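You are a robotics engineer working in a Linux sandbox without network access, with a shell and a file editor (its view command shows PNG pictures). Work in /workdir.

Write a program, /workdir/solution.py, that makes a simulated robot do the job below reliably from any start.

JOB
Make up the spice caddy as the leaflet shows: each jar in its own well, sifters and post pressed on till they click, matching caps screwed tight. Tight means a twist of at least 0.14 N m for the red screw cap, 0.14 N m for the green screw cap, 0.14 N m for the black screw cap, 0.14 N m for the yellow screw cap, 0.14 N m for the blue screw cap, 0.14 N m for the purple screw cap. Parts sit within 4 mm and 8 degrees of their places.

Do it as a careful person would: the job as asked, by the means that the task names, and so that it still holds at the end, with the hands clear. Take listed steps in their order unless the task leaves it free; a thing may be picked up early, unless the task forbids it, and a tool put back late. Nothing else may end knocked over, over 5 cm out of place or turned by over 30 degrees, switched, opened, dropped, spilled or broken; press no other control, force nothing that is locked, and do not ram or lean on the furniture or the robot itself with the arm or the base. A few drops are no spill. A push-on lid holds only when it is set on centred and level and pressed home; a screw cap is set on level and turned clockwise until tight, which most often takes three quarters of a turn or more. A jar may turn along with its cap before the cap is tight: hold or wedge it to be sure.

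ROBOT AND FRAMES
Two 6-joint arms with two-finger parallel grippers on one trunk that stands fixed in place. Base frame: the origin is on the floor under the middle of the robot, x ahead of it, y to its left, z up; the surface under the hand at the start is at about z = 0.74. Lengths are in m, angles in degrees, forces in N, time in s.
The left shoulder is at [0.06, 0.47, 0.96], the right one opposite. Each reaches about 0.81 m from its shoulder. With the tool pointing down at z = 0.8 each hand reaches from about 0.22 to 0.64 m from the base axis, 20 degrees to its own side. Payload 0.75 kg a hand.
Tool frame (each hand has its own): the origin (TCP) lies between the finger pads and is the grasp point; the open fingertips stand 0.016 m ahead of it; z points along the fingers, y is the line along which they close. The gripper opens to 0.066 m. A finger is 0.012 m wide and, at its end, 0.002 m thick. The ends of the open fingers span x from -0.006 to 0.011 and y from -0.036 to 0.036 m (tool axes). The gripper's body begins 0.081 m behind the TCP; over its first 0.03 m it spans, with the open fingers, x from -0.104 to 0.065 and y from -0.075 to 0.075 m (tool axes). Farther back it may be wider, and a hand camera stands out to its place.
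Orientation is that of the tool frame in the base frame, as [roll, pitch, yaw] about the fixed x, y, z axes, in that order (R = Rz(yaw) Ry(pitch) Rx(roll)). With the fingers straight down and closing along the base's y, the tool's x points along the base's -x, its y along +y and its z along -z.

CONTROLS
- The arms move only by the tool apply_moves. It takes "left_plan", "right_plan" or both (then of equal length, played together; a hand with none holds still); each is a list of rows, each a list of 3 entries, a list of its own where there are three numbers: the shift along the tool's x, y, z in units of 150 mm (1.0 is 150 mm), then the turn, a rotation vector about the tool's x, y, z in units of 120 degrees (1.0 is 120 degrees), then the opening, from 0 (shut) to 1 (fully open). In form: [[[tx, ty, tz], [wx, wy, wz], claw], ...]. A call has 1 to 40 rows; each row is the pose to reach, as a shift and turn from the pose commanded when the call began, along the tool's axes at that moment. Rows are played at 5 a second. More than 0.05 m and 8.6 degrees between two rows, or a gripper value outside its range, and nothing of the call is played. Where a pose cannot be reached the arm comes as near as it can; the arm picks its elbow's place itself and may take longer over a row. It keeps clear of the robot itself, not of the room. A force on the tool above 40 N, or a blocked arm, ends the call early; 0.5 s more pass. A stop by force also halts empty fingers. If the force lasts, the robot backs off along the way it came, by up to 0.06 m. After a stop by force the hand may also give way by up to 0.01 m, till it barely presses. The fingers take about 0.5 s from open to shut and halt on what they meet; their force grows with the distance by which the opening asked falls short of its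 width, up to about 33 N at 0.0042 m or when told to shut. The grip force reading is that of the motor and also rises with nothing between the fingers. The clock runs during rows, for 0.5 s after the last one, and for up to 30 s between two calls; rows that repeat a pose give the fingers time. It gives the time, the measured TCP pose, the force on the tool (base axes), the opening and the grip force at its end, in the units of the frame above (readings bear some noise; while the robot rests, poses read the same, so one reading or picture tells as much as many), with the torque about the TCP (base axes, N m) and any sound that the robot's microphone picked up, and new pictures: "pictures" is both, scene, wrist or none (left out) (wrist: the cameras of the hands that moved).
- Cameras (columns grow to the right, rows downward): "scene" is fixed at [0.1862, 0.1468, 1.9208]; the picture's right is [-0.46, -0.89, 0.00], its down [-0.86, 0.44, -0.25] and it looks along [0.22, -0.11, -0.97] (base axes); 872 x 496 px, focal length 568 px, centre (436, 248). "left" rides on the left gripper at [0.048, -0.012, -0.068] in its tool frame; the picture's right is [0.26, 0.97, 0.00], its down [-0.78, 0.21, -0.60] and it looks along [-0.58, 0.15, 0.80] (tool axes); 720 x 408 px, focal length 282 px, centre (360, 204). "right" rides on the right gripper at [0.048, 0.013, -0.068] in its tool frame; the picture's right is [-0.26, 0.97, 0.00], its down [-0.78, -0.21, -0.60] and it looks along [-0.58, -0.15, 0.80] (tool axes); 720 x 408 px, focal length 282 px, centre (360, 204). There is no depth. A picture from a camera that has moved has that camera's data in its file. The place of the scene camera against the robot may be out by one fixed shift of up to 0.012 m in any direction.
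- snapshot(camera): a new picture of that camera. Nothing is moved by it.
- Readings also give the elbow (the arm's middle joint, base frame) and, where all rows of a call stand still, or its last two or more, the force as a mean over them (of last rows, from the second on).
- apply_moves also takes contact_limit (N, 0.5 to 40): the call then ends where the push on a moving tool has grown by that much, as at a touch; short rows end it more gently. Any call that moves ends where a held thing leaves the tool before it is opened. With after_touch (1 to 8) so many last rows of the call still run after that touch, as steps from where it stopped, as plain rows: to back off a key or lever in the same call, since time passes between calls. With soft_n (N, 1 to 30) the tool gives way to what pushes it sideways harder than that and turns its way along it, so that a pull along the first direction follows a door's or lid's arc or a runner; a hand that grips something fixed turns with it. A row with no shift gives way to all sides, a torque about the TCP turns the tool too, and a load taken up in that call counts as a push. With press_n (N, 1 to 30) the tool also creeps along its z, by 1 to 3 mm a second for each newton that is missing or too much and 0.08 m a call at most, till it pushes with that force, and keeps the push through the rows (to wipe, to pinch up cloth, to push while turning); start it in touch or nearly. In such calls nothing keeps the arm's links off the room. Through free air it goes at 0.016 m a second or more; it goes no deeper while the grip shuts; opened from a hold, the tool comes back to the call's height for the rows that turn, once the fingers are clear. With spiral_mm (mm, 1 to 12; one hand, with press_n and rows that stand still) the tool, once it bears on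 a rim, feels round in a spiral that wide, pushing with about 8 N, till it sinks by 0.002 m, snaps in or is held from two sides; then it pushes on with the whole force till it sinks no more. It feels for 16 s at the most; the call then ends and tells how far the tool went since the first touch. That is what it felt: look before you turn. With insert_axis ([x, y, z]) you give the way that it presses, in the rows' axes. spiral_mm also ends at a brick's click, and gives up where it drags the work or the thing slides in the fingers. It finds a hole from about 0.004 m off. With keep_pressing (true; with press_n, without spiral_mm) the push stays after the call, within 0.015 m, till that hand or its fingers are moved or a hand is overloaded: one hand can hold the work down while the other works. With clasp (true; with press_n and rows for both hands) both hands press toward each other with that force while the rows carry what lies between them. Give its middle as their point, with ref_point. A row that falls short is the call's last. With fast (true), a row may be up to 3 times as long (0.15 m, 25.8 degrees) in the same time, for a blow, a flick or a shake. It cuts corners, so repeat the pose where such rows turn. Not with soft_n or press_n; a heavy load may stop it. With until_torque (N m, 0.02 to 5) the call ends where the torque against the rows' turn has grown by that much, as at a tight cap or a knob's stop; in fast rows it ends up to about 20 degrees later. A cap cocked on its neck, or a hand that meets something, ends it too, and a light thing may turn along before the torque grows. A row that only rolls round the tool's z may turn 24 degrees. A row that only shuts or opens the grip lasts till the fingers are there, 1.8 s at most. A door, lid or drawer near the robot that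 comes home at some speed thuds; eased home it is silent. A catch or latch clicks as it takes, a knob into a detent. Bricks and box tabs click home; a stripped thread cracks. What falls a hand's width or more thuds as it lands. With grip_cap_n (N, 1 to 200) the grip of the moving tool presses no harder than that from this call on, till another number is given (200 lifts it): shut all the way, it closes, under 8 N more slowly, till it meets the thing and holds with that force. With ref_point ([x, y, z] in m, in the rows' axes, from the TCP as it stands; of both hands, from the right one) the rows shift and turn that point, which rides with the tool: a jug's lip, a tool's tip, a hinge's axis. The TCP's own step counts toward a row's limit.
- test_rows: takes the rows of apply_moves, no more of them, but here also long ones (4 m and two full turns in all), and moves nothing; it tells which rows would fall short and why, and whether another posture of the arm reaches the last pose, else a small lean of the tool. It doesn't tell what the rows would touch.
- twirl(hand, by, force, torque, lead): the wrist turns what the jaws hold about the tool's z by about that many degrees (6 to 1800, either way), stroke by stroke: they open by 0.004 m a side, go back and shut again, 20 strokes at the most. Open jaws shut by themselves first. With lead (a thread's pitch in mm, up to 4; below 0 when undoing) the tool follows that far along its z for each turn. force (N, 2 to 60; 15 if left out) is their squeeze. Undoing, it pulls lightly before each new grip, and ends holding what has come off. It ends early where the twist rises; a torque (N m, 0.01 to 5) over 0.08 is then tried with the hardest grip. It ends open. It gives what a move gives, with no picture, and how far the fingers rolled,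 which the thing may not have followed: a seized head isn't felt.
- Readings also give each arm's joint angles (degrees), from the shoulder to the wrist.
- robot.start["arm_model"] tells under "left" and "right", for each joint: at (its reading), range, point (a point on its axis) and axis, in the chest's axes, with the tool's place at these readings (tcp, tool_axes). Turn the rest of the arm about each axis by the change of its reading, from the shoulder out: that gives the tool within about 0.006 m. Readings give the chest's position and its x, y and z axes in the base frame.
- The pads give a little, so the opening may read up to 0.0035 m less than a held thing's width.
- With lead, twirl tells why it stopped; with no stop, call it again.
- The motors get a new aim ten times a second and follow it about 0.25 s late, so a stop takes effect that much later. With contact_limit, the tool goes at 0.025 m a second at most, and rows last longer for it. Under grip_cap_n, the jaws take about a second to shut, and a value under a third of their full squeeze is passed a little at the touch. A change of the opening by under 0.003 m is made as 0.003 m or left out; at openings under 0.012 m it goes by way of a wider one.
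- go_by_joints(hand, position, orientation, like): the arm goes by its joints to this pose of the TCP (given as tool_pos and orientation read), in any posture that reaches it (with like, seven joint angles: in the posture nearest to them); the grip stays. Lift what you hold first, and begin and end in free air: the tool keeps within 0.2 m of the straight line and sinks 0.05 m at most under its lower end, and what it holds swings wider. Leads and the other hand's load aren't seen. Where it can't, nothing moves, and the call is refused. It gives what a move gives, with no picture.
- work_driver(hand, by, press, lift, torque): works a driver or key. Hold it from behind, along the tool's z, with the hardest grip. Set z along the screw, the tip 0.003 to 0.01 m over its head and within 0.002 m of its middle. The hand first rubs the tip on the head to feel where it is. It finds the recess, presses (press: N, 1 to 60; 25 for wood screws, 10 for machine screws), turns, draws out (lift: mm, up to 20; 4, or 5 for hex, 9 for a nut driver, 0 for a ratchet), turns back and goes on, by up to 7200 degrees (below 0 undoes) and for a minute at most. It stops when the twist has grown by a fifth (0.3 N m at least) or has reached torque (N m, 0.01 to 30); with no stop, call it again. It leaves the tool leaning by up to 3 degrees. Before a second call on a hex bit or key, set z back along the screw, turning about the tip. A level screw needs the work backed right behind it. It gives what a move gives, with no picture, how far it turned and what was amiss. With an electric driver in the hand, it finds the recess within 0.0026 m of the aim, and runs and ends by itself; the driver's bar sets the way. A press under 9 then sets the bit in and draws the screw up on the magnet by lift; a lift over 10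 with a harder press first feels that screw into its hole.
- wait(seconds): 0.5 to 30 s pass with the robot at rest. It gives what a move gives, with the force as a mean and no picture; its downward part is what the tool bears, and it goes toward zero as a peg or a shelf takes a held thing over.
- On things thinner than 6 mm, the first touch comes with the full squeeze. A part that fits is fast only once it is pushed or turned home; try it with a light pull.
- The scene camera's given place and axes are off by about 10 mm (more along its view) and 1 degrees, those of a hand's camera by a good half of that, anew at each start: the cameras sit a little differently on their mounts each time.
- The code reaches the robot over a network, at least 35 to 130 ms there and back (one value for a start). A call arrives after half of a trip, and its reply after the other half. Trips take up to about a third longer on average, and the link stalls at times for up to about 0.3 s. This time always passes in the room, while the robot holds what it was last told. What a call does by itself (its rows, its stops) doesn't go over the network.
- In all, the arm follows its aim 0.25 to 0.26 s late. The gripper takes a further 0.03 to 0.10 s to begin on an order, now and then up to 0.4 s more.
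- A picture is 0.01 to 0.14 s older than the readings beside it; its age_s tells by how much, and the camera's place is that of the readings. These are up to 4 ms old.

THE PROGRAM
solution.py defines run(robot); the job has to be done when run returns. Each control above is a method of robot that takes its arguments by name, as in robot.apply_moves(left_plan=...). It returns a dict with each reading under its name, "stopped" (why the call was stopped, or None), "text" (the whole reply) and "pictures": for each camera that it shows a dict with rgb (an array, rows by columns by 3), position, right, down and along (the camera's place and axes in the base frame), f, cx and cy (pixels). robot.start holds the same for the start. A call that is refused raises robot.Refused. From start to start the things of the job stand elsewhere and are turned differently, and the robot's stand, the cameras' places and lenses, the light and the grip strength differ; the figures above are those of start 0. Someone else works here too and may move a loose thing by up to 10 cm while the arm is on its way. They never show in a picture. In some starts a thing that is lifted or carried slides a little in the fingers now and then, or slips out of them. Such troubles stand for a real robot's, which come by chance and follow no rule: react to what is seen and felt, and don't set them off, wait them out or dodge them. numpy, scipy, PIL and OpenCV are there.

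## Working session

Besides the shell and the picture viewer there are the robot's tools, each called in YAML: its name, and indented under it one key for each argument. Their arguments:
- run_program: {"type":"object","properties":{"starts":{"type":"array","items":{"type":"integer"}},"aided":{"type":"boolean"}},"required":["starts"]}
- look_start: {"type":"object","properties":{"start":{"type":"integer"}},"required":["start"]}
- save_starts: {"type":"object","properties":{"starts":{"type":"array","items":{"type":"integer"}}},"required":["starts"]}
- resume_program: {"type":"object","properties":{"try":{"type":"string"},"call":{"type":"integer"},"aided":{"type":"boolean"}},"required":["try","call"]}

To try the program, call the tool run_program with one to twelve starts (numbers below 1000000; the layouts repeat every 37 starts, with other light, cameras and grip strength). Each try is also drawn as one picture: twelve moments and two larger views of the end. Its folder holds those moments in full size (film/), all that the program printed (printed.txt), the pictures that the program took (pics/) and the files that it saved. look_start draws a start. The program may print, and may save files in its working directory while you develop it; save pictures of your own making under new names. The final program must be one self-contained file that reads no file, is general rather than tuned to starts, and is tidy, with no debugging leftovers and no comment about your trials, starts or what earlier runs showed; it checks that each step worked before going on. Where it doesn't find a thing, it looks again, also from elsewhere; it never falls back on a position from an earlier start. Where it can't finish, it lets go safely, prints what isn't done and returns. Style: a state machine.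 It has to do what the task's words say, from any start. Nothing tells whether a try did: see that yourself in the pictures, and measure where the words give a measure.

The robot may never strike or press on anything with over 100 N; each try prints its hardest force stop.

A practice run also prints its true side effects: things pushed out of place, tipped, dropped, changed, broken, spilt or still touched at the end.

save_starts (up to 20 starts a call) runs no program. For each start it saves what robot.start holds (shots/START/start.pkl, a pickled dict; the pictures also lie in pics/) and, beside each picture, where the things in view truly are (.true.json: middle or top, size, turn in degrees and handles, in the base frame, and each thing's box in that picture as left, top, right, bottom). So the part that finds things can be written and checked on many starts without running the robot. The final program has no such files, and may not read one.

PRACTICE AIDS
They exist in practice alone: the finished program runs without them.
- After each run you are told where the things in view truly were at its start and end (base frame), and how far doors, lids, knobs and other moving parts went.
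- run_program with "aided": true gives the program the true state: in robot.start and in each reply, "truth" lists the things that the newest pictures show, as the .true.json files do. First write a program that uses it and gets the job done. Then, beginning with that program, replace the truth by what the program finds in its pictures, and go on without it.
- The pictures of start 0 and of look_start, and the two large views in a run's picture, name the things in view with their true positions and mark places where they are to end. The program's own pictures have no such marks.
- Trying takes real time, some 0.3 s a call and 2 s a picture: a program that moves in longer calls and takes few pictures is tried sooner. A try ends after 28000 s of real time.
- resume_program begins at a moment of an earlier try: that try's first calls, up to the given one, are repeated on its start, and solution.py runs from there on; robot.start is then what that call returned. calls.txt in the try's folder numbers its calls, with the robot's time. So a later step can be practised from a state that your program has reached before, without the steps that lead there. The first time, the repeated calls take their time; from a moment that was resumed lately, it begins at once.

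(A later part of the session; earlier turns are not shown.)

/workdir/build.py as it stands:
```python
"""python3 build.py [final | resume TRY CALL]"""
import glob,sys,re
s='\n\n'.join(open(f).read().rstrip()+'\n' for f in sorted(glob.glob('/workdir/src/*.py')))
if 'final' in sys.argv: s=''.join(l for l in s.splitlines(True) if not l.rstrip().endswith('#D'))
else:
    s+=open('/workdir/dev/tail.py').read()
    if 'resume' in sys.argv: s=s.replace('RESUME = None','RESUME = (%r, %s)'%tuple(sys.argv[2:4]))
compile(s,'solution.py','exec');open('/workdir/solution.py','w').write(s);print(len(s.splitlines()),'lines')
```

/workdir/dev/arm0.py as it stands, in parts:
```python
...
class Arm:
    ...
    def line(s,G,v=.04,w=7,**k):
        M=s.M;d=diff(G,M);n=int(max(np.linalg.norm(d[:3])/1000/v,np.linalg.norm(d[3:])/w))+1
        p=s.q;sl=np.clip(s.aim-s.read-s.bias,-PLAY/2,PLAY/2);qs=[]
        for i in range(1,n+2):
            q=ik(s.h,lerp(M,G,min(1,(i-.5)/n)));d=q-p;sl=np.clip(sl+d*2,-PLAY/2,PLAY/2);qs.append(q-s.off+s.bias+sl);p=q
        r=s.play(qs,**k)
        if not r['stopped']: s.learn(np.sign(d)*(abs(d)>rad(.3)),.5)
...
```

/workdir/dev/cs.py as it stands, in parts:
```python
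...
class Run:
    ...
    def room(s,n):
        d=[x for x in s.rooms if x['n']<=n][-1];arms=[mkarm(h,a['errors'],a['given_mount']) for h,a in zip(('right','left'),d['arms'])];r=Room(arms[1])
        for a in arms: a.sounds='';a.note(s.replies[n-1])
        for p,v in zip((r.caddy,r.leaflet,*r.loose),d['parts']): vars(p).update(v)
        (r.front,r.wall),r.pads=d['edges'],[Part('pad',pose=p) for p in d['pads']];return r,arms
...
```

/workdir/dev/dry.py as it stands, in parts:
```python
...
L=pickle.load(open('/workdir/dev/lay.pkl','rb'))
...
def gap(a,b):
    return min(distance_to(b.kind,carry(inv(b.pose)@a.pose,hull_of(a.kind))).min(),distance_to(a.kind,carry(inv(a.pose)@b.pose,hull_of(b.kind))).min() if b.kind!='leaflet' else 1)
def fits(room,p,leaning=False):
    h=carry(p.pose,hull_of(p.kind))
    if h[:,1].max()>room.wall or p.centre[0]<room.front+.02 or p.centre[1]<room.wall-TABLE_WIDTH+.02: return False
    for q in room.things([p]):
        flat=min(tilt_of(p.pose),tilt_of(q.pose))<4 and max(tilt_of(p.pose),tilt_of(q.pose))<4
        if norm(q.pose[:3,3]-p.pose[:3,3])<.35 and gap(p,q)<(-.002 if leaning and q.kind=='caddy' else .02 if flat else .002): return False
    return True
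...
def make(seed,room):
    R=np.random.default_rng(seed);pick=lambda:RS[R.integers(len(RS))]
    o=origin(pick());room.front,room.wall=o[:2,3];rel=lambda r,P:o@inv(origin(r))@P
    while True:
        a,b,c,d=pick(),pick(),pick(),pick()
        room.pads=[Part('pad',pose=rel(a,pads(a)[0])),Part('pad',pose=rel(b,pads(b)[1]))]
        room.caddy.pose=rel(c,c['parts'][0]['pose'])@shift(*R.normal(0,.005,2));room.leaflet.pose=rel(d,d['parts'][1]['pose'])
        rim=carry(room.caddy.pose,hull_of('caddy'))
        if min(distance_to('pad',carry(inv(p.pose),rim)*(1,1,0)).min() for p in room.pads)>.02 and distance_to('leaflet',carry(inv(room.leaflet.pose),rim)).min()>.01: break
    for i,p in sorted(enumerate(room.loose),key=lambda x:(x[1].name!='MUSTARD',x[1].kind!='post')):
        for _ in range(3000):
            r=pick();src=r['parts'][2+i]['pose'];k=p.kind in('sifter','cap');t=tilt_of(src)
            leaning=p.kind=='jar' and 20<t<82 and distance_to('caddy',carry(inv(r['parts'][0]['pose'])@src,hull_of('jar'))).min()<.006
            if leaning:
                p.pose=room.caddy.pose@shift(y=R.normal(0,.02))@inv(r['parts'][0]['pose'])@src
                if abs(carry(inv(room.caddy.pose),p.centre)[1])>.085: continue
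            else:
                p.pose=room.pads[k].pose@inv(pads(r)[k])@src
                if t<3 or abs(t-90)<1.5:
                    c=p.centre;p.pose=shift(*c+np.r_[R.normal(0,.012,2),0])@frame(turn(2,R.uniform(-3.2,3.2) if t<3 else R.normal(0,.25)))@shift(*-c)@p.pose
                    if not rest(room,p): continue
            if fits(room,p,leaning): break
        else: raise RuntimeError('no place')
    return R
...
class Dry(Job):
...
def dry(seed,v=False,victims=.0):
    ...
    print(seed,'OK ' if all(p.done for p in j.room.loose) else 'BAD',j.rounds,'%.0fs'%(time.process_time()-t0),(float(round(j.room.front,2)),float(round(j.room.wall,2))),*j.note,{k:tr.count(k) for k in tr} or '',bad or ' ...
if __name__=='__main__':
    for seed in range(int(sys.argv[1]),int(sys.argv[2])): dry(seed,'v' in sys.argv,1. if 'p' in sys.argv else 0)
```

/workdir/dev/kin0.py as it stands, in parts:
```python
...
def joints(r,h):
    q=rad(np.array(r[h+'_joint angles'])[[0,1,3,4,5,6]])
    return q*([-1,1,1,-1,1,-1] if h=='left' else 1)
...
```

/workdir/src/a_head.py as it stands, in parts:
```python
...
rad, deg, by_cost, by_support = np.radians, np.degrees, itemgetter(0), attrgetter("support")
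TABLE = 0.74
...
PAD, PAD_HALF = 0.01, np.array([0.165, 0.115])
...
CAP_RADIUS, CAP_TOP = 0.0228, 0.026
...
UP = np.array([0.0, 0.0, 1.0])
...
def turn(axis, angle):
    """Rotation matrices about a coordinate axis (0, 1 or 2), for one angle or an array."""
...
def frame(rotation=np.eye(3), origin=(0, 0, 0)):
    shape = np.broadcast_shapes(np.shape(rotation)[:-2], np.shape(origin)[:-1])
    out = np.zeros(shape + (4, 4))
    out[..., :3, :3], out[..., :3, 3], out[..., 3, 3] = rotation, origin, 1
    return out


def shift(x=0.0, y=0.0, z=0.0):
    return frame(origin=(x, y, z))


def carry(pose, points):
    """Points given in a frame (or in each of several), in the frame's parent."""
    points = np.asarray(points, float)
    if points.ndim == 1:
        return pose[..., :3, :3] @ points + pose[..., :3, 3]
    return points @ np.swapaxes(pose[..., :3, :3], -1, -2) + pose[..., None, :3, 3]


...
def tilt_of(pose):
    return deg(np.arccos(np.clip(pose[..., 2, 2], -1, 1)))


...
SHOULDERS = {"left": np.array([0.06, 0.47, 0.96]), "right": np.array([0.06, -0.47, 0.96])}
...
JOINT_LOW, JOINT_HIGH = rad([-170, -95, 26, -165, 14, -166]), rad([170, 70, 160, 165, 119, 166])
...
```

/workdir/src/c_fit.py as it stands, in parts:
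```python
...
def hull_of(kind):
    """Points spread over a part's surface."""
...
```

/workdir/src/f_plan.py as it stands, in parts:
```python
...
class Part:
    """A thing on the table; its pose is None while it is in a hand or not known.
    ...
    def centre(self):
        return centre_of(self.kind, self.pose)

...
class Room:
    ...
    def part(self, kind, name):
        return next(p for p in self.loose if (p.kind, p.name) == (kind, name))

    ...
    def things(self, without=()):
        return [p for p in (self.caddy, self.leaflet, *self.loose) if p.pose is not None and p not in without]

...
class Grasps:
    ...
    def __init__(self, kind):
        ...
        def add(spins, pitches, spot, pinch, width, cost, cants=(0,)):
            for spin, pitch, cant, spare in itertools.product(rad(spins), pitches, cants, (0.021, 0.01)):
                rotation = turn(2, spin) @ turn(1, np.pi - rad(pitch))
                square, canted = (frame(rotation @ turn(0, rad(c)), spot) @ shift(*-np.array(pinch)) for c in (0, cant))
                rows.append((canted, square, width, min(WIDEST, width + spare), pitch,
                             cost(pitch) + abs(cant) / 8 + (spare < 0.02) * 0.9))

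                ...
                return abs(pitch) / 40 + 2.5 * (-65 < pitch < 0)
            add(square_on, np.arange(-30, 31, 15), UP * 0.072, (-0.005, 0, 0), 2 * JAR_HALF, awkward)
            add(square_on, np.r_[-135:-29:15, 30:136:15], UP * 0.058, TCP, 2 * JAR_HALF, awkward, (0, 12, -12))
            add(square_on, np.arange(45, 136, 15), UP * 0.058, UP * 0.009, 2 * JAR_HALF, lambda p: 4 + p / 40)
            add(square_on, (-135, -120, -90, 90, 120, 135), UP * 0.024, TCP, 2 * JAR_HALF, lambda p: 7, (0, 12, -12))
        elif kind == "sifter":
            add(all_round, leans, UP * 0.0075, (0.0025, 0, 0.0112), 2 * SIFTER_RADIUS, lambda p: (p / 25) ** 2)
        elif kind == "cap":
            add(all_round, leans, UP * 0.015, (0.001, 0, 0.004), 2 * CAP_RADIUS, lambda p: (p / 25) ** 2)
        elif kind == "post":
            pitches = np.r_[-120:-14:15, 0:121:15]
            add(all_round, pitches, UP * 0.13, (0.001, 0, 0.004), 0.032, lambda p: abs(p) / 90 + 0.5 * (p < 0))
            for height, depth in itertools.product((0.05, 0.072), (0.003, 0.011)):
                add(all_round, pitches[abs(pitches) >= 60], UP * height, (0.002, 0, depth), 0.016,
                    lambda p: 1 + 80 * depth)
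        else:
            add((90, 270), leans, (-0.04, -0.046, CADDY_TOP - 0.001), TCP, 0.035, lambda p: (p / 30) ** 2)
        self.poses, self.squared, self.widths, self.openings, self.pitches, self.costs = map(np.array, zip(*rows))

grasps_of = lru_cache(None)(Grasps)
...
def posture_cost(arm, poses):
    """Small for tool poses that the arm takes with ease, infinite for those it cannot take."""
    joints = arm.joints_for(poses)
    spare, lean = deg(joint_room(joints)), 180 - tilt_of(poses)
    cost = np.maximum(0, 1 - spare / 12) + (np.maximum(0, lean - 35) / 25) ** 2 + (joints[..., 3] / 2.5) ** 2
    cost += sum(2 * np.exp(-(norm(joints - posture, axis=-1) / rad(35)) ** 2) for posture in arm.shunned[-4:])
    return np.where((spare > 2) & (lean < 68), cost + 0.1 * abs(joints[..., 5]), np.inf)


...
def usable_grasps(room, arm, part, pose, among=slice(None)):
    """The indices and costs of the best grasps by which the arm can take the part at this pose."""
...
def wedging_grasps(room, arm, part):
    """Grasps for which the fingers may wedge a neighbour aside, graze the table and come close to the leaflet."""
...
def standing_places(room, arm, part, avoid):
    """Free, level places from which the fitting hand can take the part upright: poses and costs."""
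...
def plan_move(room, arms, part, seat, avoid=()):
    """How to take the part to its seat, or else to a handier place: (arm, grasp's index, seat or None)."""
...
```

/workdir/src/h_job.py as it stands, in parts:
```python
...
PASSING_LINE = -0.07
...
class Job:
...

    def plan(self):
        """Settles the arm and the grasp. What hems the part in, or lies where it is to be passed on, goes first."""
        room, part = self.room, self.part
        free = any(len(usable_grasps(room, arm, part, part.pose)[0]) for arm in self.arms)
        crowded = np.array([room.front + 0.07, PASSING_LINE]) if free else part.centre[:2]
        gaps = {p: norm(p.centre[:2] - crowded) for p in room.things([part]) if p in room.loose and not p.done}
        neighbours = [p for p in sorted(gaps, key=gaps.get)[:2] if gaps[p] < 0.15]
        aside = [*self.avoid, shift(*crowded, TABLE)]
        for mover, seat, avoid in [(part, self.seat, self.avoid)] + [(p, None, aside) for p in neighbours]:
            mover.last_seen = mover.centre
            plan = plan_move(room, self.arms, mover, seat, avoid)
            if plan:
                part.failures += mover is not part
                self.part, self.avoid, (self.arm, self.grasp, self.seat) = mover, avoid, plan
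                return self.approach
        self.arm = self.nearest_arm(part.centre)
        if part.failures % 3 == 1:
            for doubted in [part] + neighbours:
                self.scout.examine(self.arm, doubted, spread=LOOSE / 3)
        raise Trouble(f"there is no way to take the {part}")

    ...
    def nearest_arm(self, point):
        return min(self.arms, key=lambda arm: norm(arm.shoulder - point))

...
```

```bash
cd /workdir && cat >> dev/dry.py <<'E'
def draw(room,f='/workdir/v/room.png',marks=()):
    im=np.full((620,1100,3),255,np.uint8);P=lambda p:(int(620-p[1]*800),int(760-p[0]*800))
    for s in SHOULDERS.values(): cv2.circle(im,P(s),int(.6*800),(220,220,220));cv2.circle(im,P(s),int(.72*800),(235,235,235))
    for pad in room.pads: cv2.polylines(im,[np.array([P(c) for c in carry(pad.pose,np.array([[1,1,0],[1,-1,0],[-1,-1,0],[-1,1,0]])*np.r_[PAD_HALF,0])])],True,(150,150,150))
    cv2.line(im,P((room.front,room.wall)),P((room.front,-.6)),(0,0,0));cv2.line(im,P((room.front,room.wall)),P((1,room.wall)),(0,0,0))
    for p in room.things():
        cv2.polylines(im,[cv2.convexHull(np.array([P(c) for c in carry(p.pose,hull_of(p.kind))]))],True,{'jar':(0,0,255),'cap':(0,150,0),'sifter':(255,0,0)}.get(p.kind,(200,0,200)))
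        if not p.done and p.name: cv2.putText(im,p.name[:3],P(p.centre+(0,.012,0)),0,.35,(0,0,0))
    for m in marks: cv2.circle(im,P(m),2,(0,160,255),-1)
    cv2.imwrite(f,im)
E
python3 - <<'E'
s=open('/workdir/dev/dry.py').read();i=s.index("if __name__");j=s.index('def draw')
open('/workdir/dev/dry.py','w').write(s[:i]+s[j:]+s[i:j])
E
cat > dev/u3.py <<'E'
from dry import *
import dry as dr
class Stop(BaseException): pass
op=Dry.plan
def plan(s):
    if str(s.part)=='paprika sifter' and s.part.moves==1: dr.J=s;raise Stop
    return op(s)
Dry.plan=plan
try: dry(205,False,1.)
except Stop: pass
j=dr.J;room=j.room;p=j.part;g=grasps_of('sifter')
pickle.dump([vars(q) for q in (room.caddy,*room.loose)],open('/tmp/u3.pkl','wb'))
for a in j.arms:
    c,k=usable_grasps(room,a,p,p.pose);print(a.side,len(c),g.pitches[c[:8]],k[:8].round(1))
    pl,co=standing_places(room,a,p,());o=np.argsort(co[::16]);print(np.c_[pl[::16,:3,3],co[::16]][o[:6]].round(3))
draw(room,marks=pl[::16,:3,3])
E
cd dev && python3 u3.py
```

```text
right 80 [ 10  10  10   0  10  10  10 -10] [0.2 0.2 0.3 0.3 0.3 0.3 0.3 0.3]
[[ 0.415 -0.06   0.74  14.133]]
left 0 [] []
[[0.515 0.32  0.75  3.382]
 [0.495 0.34  0.75  3.387]
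 [0.495 0.36  0.75  3.395]
 [0.495 0.38  0.75  3.409]
 [0.515 0.4   0.75  3.426]
 [0.515 0.42  0.75  3.437]]
```

View /workdir/v/room.png

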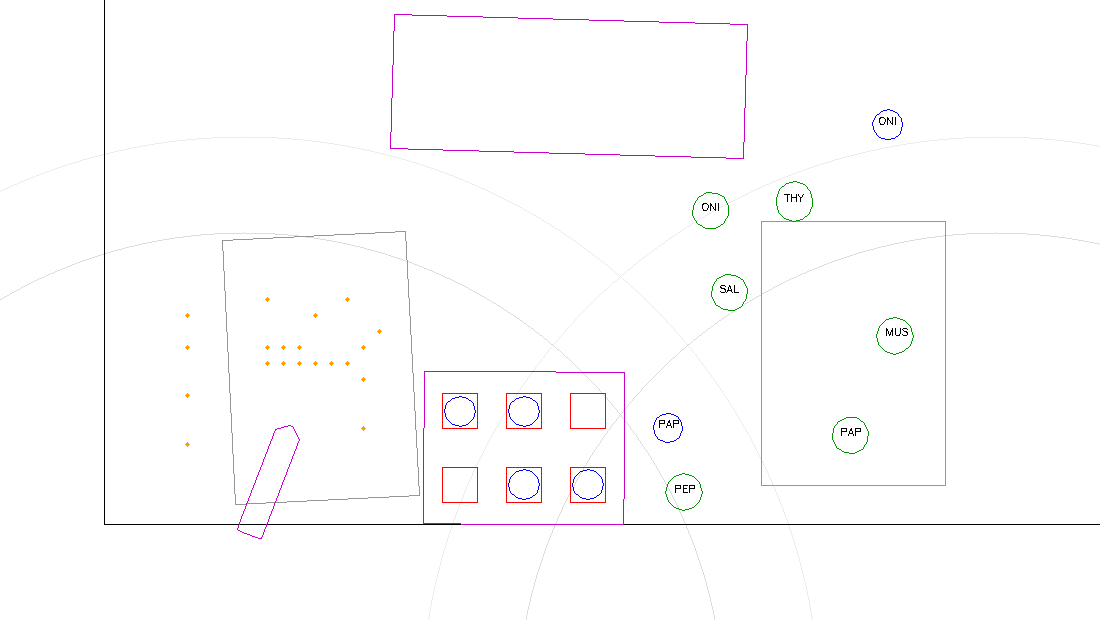

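```bash
cd /workdir && python3 - <<'E'
from dev.ed import *
cut('h','    def plan(self):','        self.arm = self.nearest_arm(part.centre)','''    def plan(self):
        """Settles the arm and the grasp. What hems the part in, or lies where it is to be passed on, goes first."""
        room, part = self.room, self.part
        free = any(len(usable_grasps(room, arm, part, part.pose)[0]) for arm in self.arms)
        crowded = np.array([room.front + 0.07, PASSING_LINE]) if free else part.centre[:2]
        gaps = {p: norm(p.centre[:2] - crowded) for p in room.things() if p in room.loose and not p.done}
        neighbours = [p for p in sorted(gaps, key=gaps.get) if gaps[p] < 0.15 and p is not part][:2]
        passed_in_vain = free and part.moves and gaps.get(part, 1) < 0.15
        aside, choice = [*self.avoid, shift(*crowded, TABLE)], None
        for mover, seat, avoid in [(part, self.seat, self.avoid)] + [(p, None, aside) for p in neighbours]:
            mover.last_seen = mover.centre
            plan = plan_move(room, self.arms, mover, seat, avoid)
            choice = (mover, avoid, plan) if plan else choice
            if plan and (plan[-1] is seat or not passed_in_vain):
                break
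        if choice:
            self.part, self.avoid, (self.arm, self.grasp, self.seat) = choice
            part.failures += self.part is not part
            return self.approach
''')
sub('f','''    return np.where((spare > 2) & (lean < 68), cost + 0.1 * abs(joints[..., 5]), np.inf)''',
'''    return np.where((spare > (0.6 if arm.wedging else 2)) & (lean < 68), cost + 0.1 * abs(joints[..., 5]), np.inf)''')
sub('f','''            add(all_round, leans, UP * 0.015, (0.001, 0, 0.004), 2 * CAP_RADIUS, lambda p: (p / 25) ** 2)
''','''            add(all_round, leans, UP * 0.015, (0.001, 0, 0.004), 2 * CAP_RADIUS, lambda p: (p / 25) ** 2)
            add(all_round, (46, -46, 54, -54), UP * 0.018, (0.002, 0, 0.01), 2 * CAP_RADIUS, lambda p: 9)
''')
E
cat > dev/u1.py <<'E'
from dry import *
j=Dry(NS(Refused=Trouble,seed=0));make(13,j.room);room=j.room;arm=j.arms[0];R=np.random.default_rng(0)
for p in room.loose: p.pose=None
for low in (14,11,8):
 JOINT_LOW[4]=rad(low)
 for kind in('sifter','cap'):
  p=room.part(kind,'ONION');g=grasps_of(kind);out=[]
  for r in np.arange(.71,.761,.005):
    n=m=0
    for t in range(10):
      p.pose=shift(*(arm.shoulder[:2]+r*turn(2,R.uniform(0,.3))[:2,0]),TABLE)@frame(turn(2,R.uniform(0,7)))
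      n+=len(usable_grasps(room,arm,p,p.pose)[0])>0;m+=len(wedging_grasps(room,arm,p)[0])>0
    out.append('%.3f:%d/%d'%(r,n,m))
  print(low,kind,*out)
E
cd dev && python3 u1.py
```

```text
14 sifter 0.710:10/10 0.715:10/10 0.720:10/10 0.725:2/10 0.730:0/6 0.735:0/0 0.740:0/0 0.745:0/0 0.750:0/0 0.755:0/0 0.760:0/0
14 cap 0.710:10/10 0.715:10/10 0.720:10/10 0.725:10/10 0.730:2/10 0.735:0/2 0.740:0/0 0.745:0/0 0.750:0/0 0.755:0/0 0.760:0/0
11 sifter 0.710:10/10 0.715:10/10 0.720:10/10 0.725:5/10 0.730:0/8 0.735:0/0 0.740:0/0 0.745:0/0 0.750:0/0 0.755:0/0 0.760:0/0
11 cap 0.710:10/10 0.715:10/10 0.720:10/10 0.725:10/10 0.730:9/10 0.735:0/7 0.740:0/0 0.745:0/0 0.750:0/0 0.755:0/0 0.760:0/0
8 sifter 0.710:10/10 0.715:10/10 0.720:10/10 0.725:8/10 0.730:0/10 0.735:0/0 0.740:0/0 0.745:0/0 0.750:0/0 0.755:0/0 0.760:0/0
8 cap 0.710:10/10 0.715:10/10 0.720:10/10 0.725:10/10 0.730:7/10 0.735:0/9 0.740:0/0 0.745:0/0 0.750:0/0 0.755:0/0 0.760:0/0
```

```bash
cd /workdir && pkill -f dry.py; wc -l dry_a.txt dry_b.txt | head -2; tail -n +30 dry_a.txt | grep "BAD\|{" | cut -c1-300; tail -n +31 dry_b.txt | grep "BAD\|{" | cut -c1-300; awk '$3>42{print $1,$2,$3}' dry_a.txt dry_b.txt | tr '\n' ';'
python3 - <<'E'
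from dev.ed import *
sub('/workdir/dev/dry.py',"            if fits(room,p,leaning): break","            if fits(room,p,leaning) and (seed<400 or min(norm((p.centre-s)[:2]) for s in SHOULDERS.values())<.723): break")
E
export OMP_NUM_THREADS=1 OPENBLAS_NUM_THREADS=1; (timeout 280 python3 dev/dry.py 13 14 > /tmp/d13.txt 2>&1;  timeout 280 python3 dev/dry.py 206 207 p >> /tmp/d13.txt 2>&1) & timeout 280 python3 dev/dry.py 205 206 p | cut -c1-300; wait; cut -c1-300 /tmp/d13.txt
```

```text
  34 dry_a.txt
  35 dry_b.txt
37 BAD 53 74s (0.24, 0.74) {'onion cap: no way to take the on': 9, 'salt cap: no way to take the sa': 9, 'pepper cap: no way to take the pe': 9} [('onion cap', [0.423, -0.969, 0.753], 0, np.float64(0.655), 0), ('salt cap', [0.396, -0.878, 0.758], 16, np.float64(0.671), 0), ('pepper cap', [0.393, -0.
230 BAD 38 61s (0.3, 0.64) moved post {'thyme jar: no way to take the th': 9} [('thyme jar', [0.493, -0.263, 0.762], 89, np.float64(0.734), 0), ('thyme cap', [0.1, -0.324, 0.763], 0, np.float64(0.367), 1)]
234 BAD 37 82s (0.24, 0.69) moved thyme sifter {'onion sifter: no way to take the on': 6} [('onion sifter', [0.515, -0.954, 0.746], 0, np.float64(0.731), 0)]
37 BAD 53;205 BAD 49;206 BAD 43;205 BAD 44 102s (0.3, 0.64) moved salt cap {'onion sifter: no way to take the on': 8} [('onion sifter', [0.499, -0.979, 0.746], 0, np.float64(0.747), 0)]
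13 OK  34 81s (0.24, 0.69) {'thyme sifter: no way to take the th': 1} 
206 BAD 45 80s (0.3, 0.64) moved salt cap {'salt cap: no way to take the sa': 9} [('salt cap', [0.473, -0.857, 0.753], 0, np.float64(0.754), 0)]
```

```bash
cd /workdir && cat > dev/u3.py <<'E'
from dry import *
import dry as dr
class Stop(BaseException): pass
seed=int(sys.argv[1]);os_=Dry.setback
def sb(s,e):
    if s.part.failures>=int(sys.argv[2]): dr.J=s;print(e);raise Stop
    return os_(s,e)
Dry.setback=sb
try: dry(seed,False,1.*('p' in sys.argv))
except Stop: pass
j=dr.J;room=j.room;p=j.part;g=grasps_of(p.kind);print(p,p.centre,tilt_of(p.pose),[(str(q),q.moves) for q in room.loose if q.moves and not q.done])
pickle.dump(([vars(q) for q in (room.caddy,room.leaflet,*room.loose)],[q.pose for q in room.pads],room.front,room.wall),open('/tmp/u3_%d.pkl'%seed,'wb'));M=[]
for a in j.arms:
    c,k=usable_grasps(room,a,p,p.pose);print(a.side,len(c),g.pitches[c[:8]],k[:8].round(1),len(wedging_grasps(room,a,p)[0]))
    pl,co=standing_places(room,a,p,());o=np.argsort(co[::16]);print(np.c_[pl[::16,:3,3],co[::16]][o[:4]].round(3));M+=list(pl[::16,:3,3])
draw(room,marks=M)
E
cd dev && python3 u3.py 37 1
```

```text
there is no way to take the onion cap
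onion cap [ 0.66778928 -0.22497985  0.753     ] 0.0 []
right 0 [] [] 0
[[0.305 0.04  0.74  3.225]
 [0.305 0.08  0.74  3.241]
 [0.285 0.08  0.74  3.245]
 [0.305 0.14  0.74  3.27 ]]
left 0 [] [] 0
[[0.305 0.04  0.74  3.225]
 [0.305 0.08  0.74  3.241]
 [0.285 0.08  0.74  3.245]
 [0.305 0.14  0.74  3.27 ]]
```

View /workdir/v/room.png

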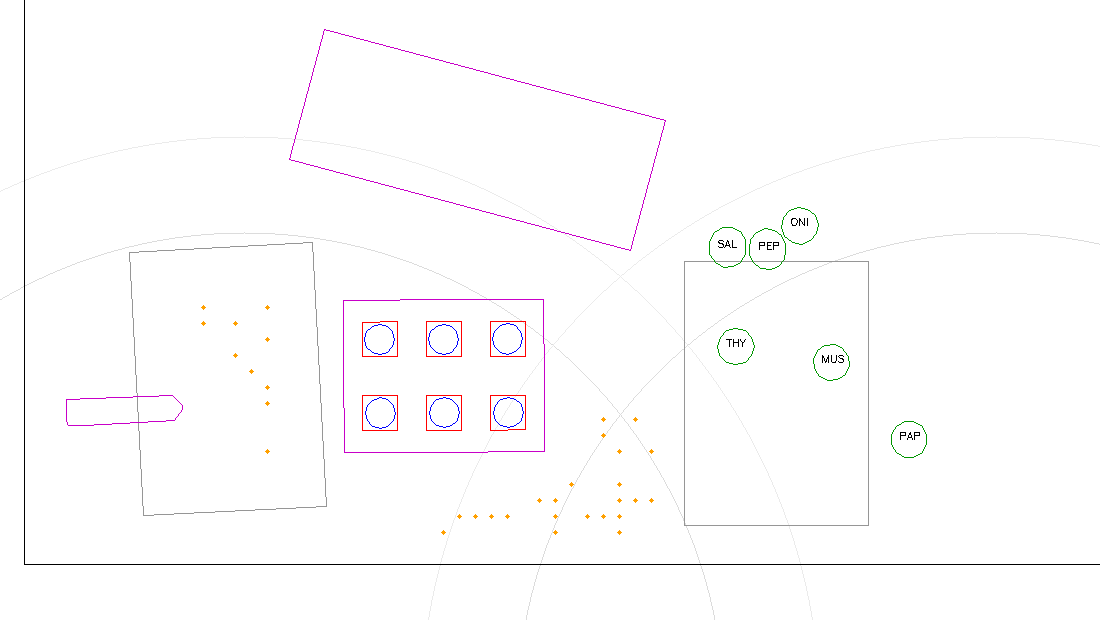

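```bash
cd /workdir && cat > dev/u4.py <<'E'
from dry import *
G={'flat':[],'tall':[],'caddy':[],'leaf':[]}
for k,r in L.items():
    P=[Part(p['kind'],p['name'],p['pose']) for p in r['parts']]
    for i,a in enumerate(P[2:],2):
        for b in P[i+1:]:
            if norm(a.centre-b.centre)<.2: G['flat' if {a.kind,b.kind}<={'cap','sifter'} else 'tall'].append(gap(a,b))
        G['caddy'].append(gap(a,P[0]));G['leaf'].append(gap(a,P[1]))
for k in G: print(k,(np.sort(G[k])[:36]*1e3).round().astype(int))
E
cd dev && python3 u4.py; python3 u3.py 230 1 p | head -4
```

```text
flat [16 20 20 20 21 21 23 25 27 27 28 28 28 29 29 29 29 30 31 31 32 32 32 32 32 33 33 33 33 33 34 34 34 34 34 35]
tall [ 2  3  4  5  6  6  8  8  9 10 11 11 13 15 17 17 18 18 19 19 20 21 21 21 21 22 24 25 25 25 25 26 26 28 28 29]
caddy [-3 -1 -1 -1 -1  0  0  0  1  1  2  8  8  9 13 18 19 20 21 22 22 22 23 23 23 24 24 24 24 24 24 25 25 25 26 26]
leaf [-26  -5  13  16  17  18  18  19  22  27  28  31  33  34  40  41  41  42  42  42  42  45  48  48  51  57  57  58  58  58  59  59  60  60  60  64]
there is no way to take the thyme jar
thyme jar [0.78817117 0.38104652 0.7618    ] 89.99999999994965 [('thyme cap', 1)]
right 0 [] [] 0
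[[ 0.335 -0.04   0.74   5.785]
```

```bash
cd /workdir && python3 - <<'E'
from dev.ed import *
sub('/workdir/dev/dry.py',"        flat=min(tilt_of(p.pose),tilt_of(q.pose))<4 and max(tilt_of(p.pose),tilt_of(q.pose))<4","        flat=max(tilt_of(p.pose),tilt_of(q.pose))<25")
sub('/workdir/dev/dry.py',"else .02 if flat else .002)","else -.005 if q.kind=='leaflet' else .017 if flat else .002)")
E
python3 build.py; export OMP_NUM_THREADS=1 OPENBLAS_NUM_THREADS=1; (nohup nice -n 19 python3 dev/dry.py 400 700 > dry_c.txt 2>&1 &) ; (nohup nice -n 19 python3 dev/dry.py 700 1000 p > dry_d.txt 2>&1 &); sleep 1
```

```text
2546 lines
```

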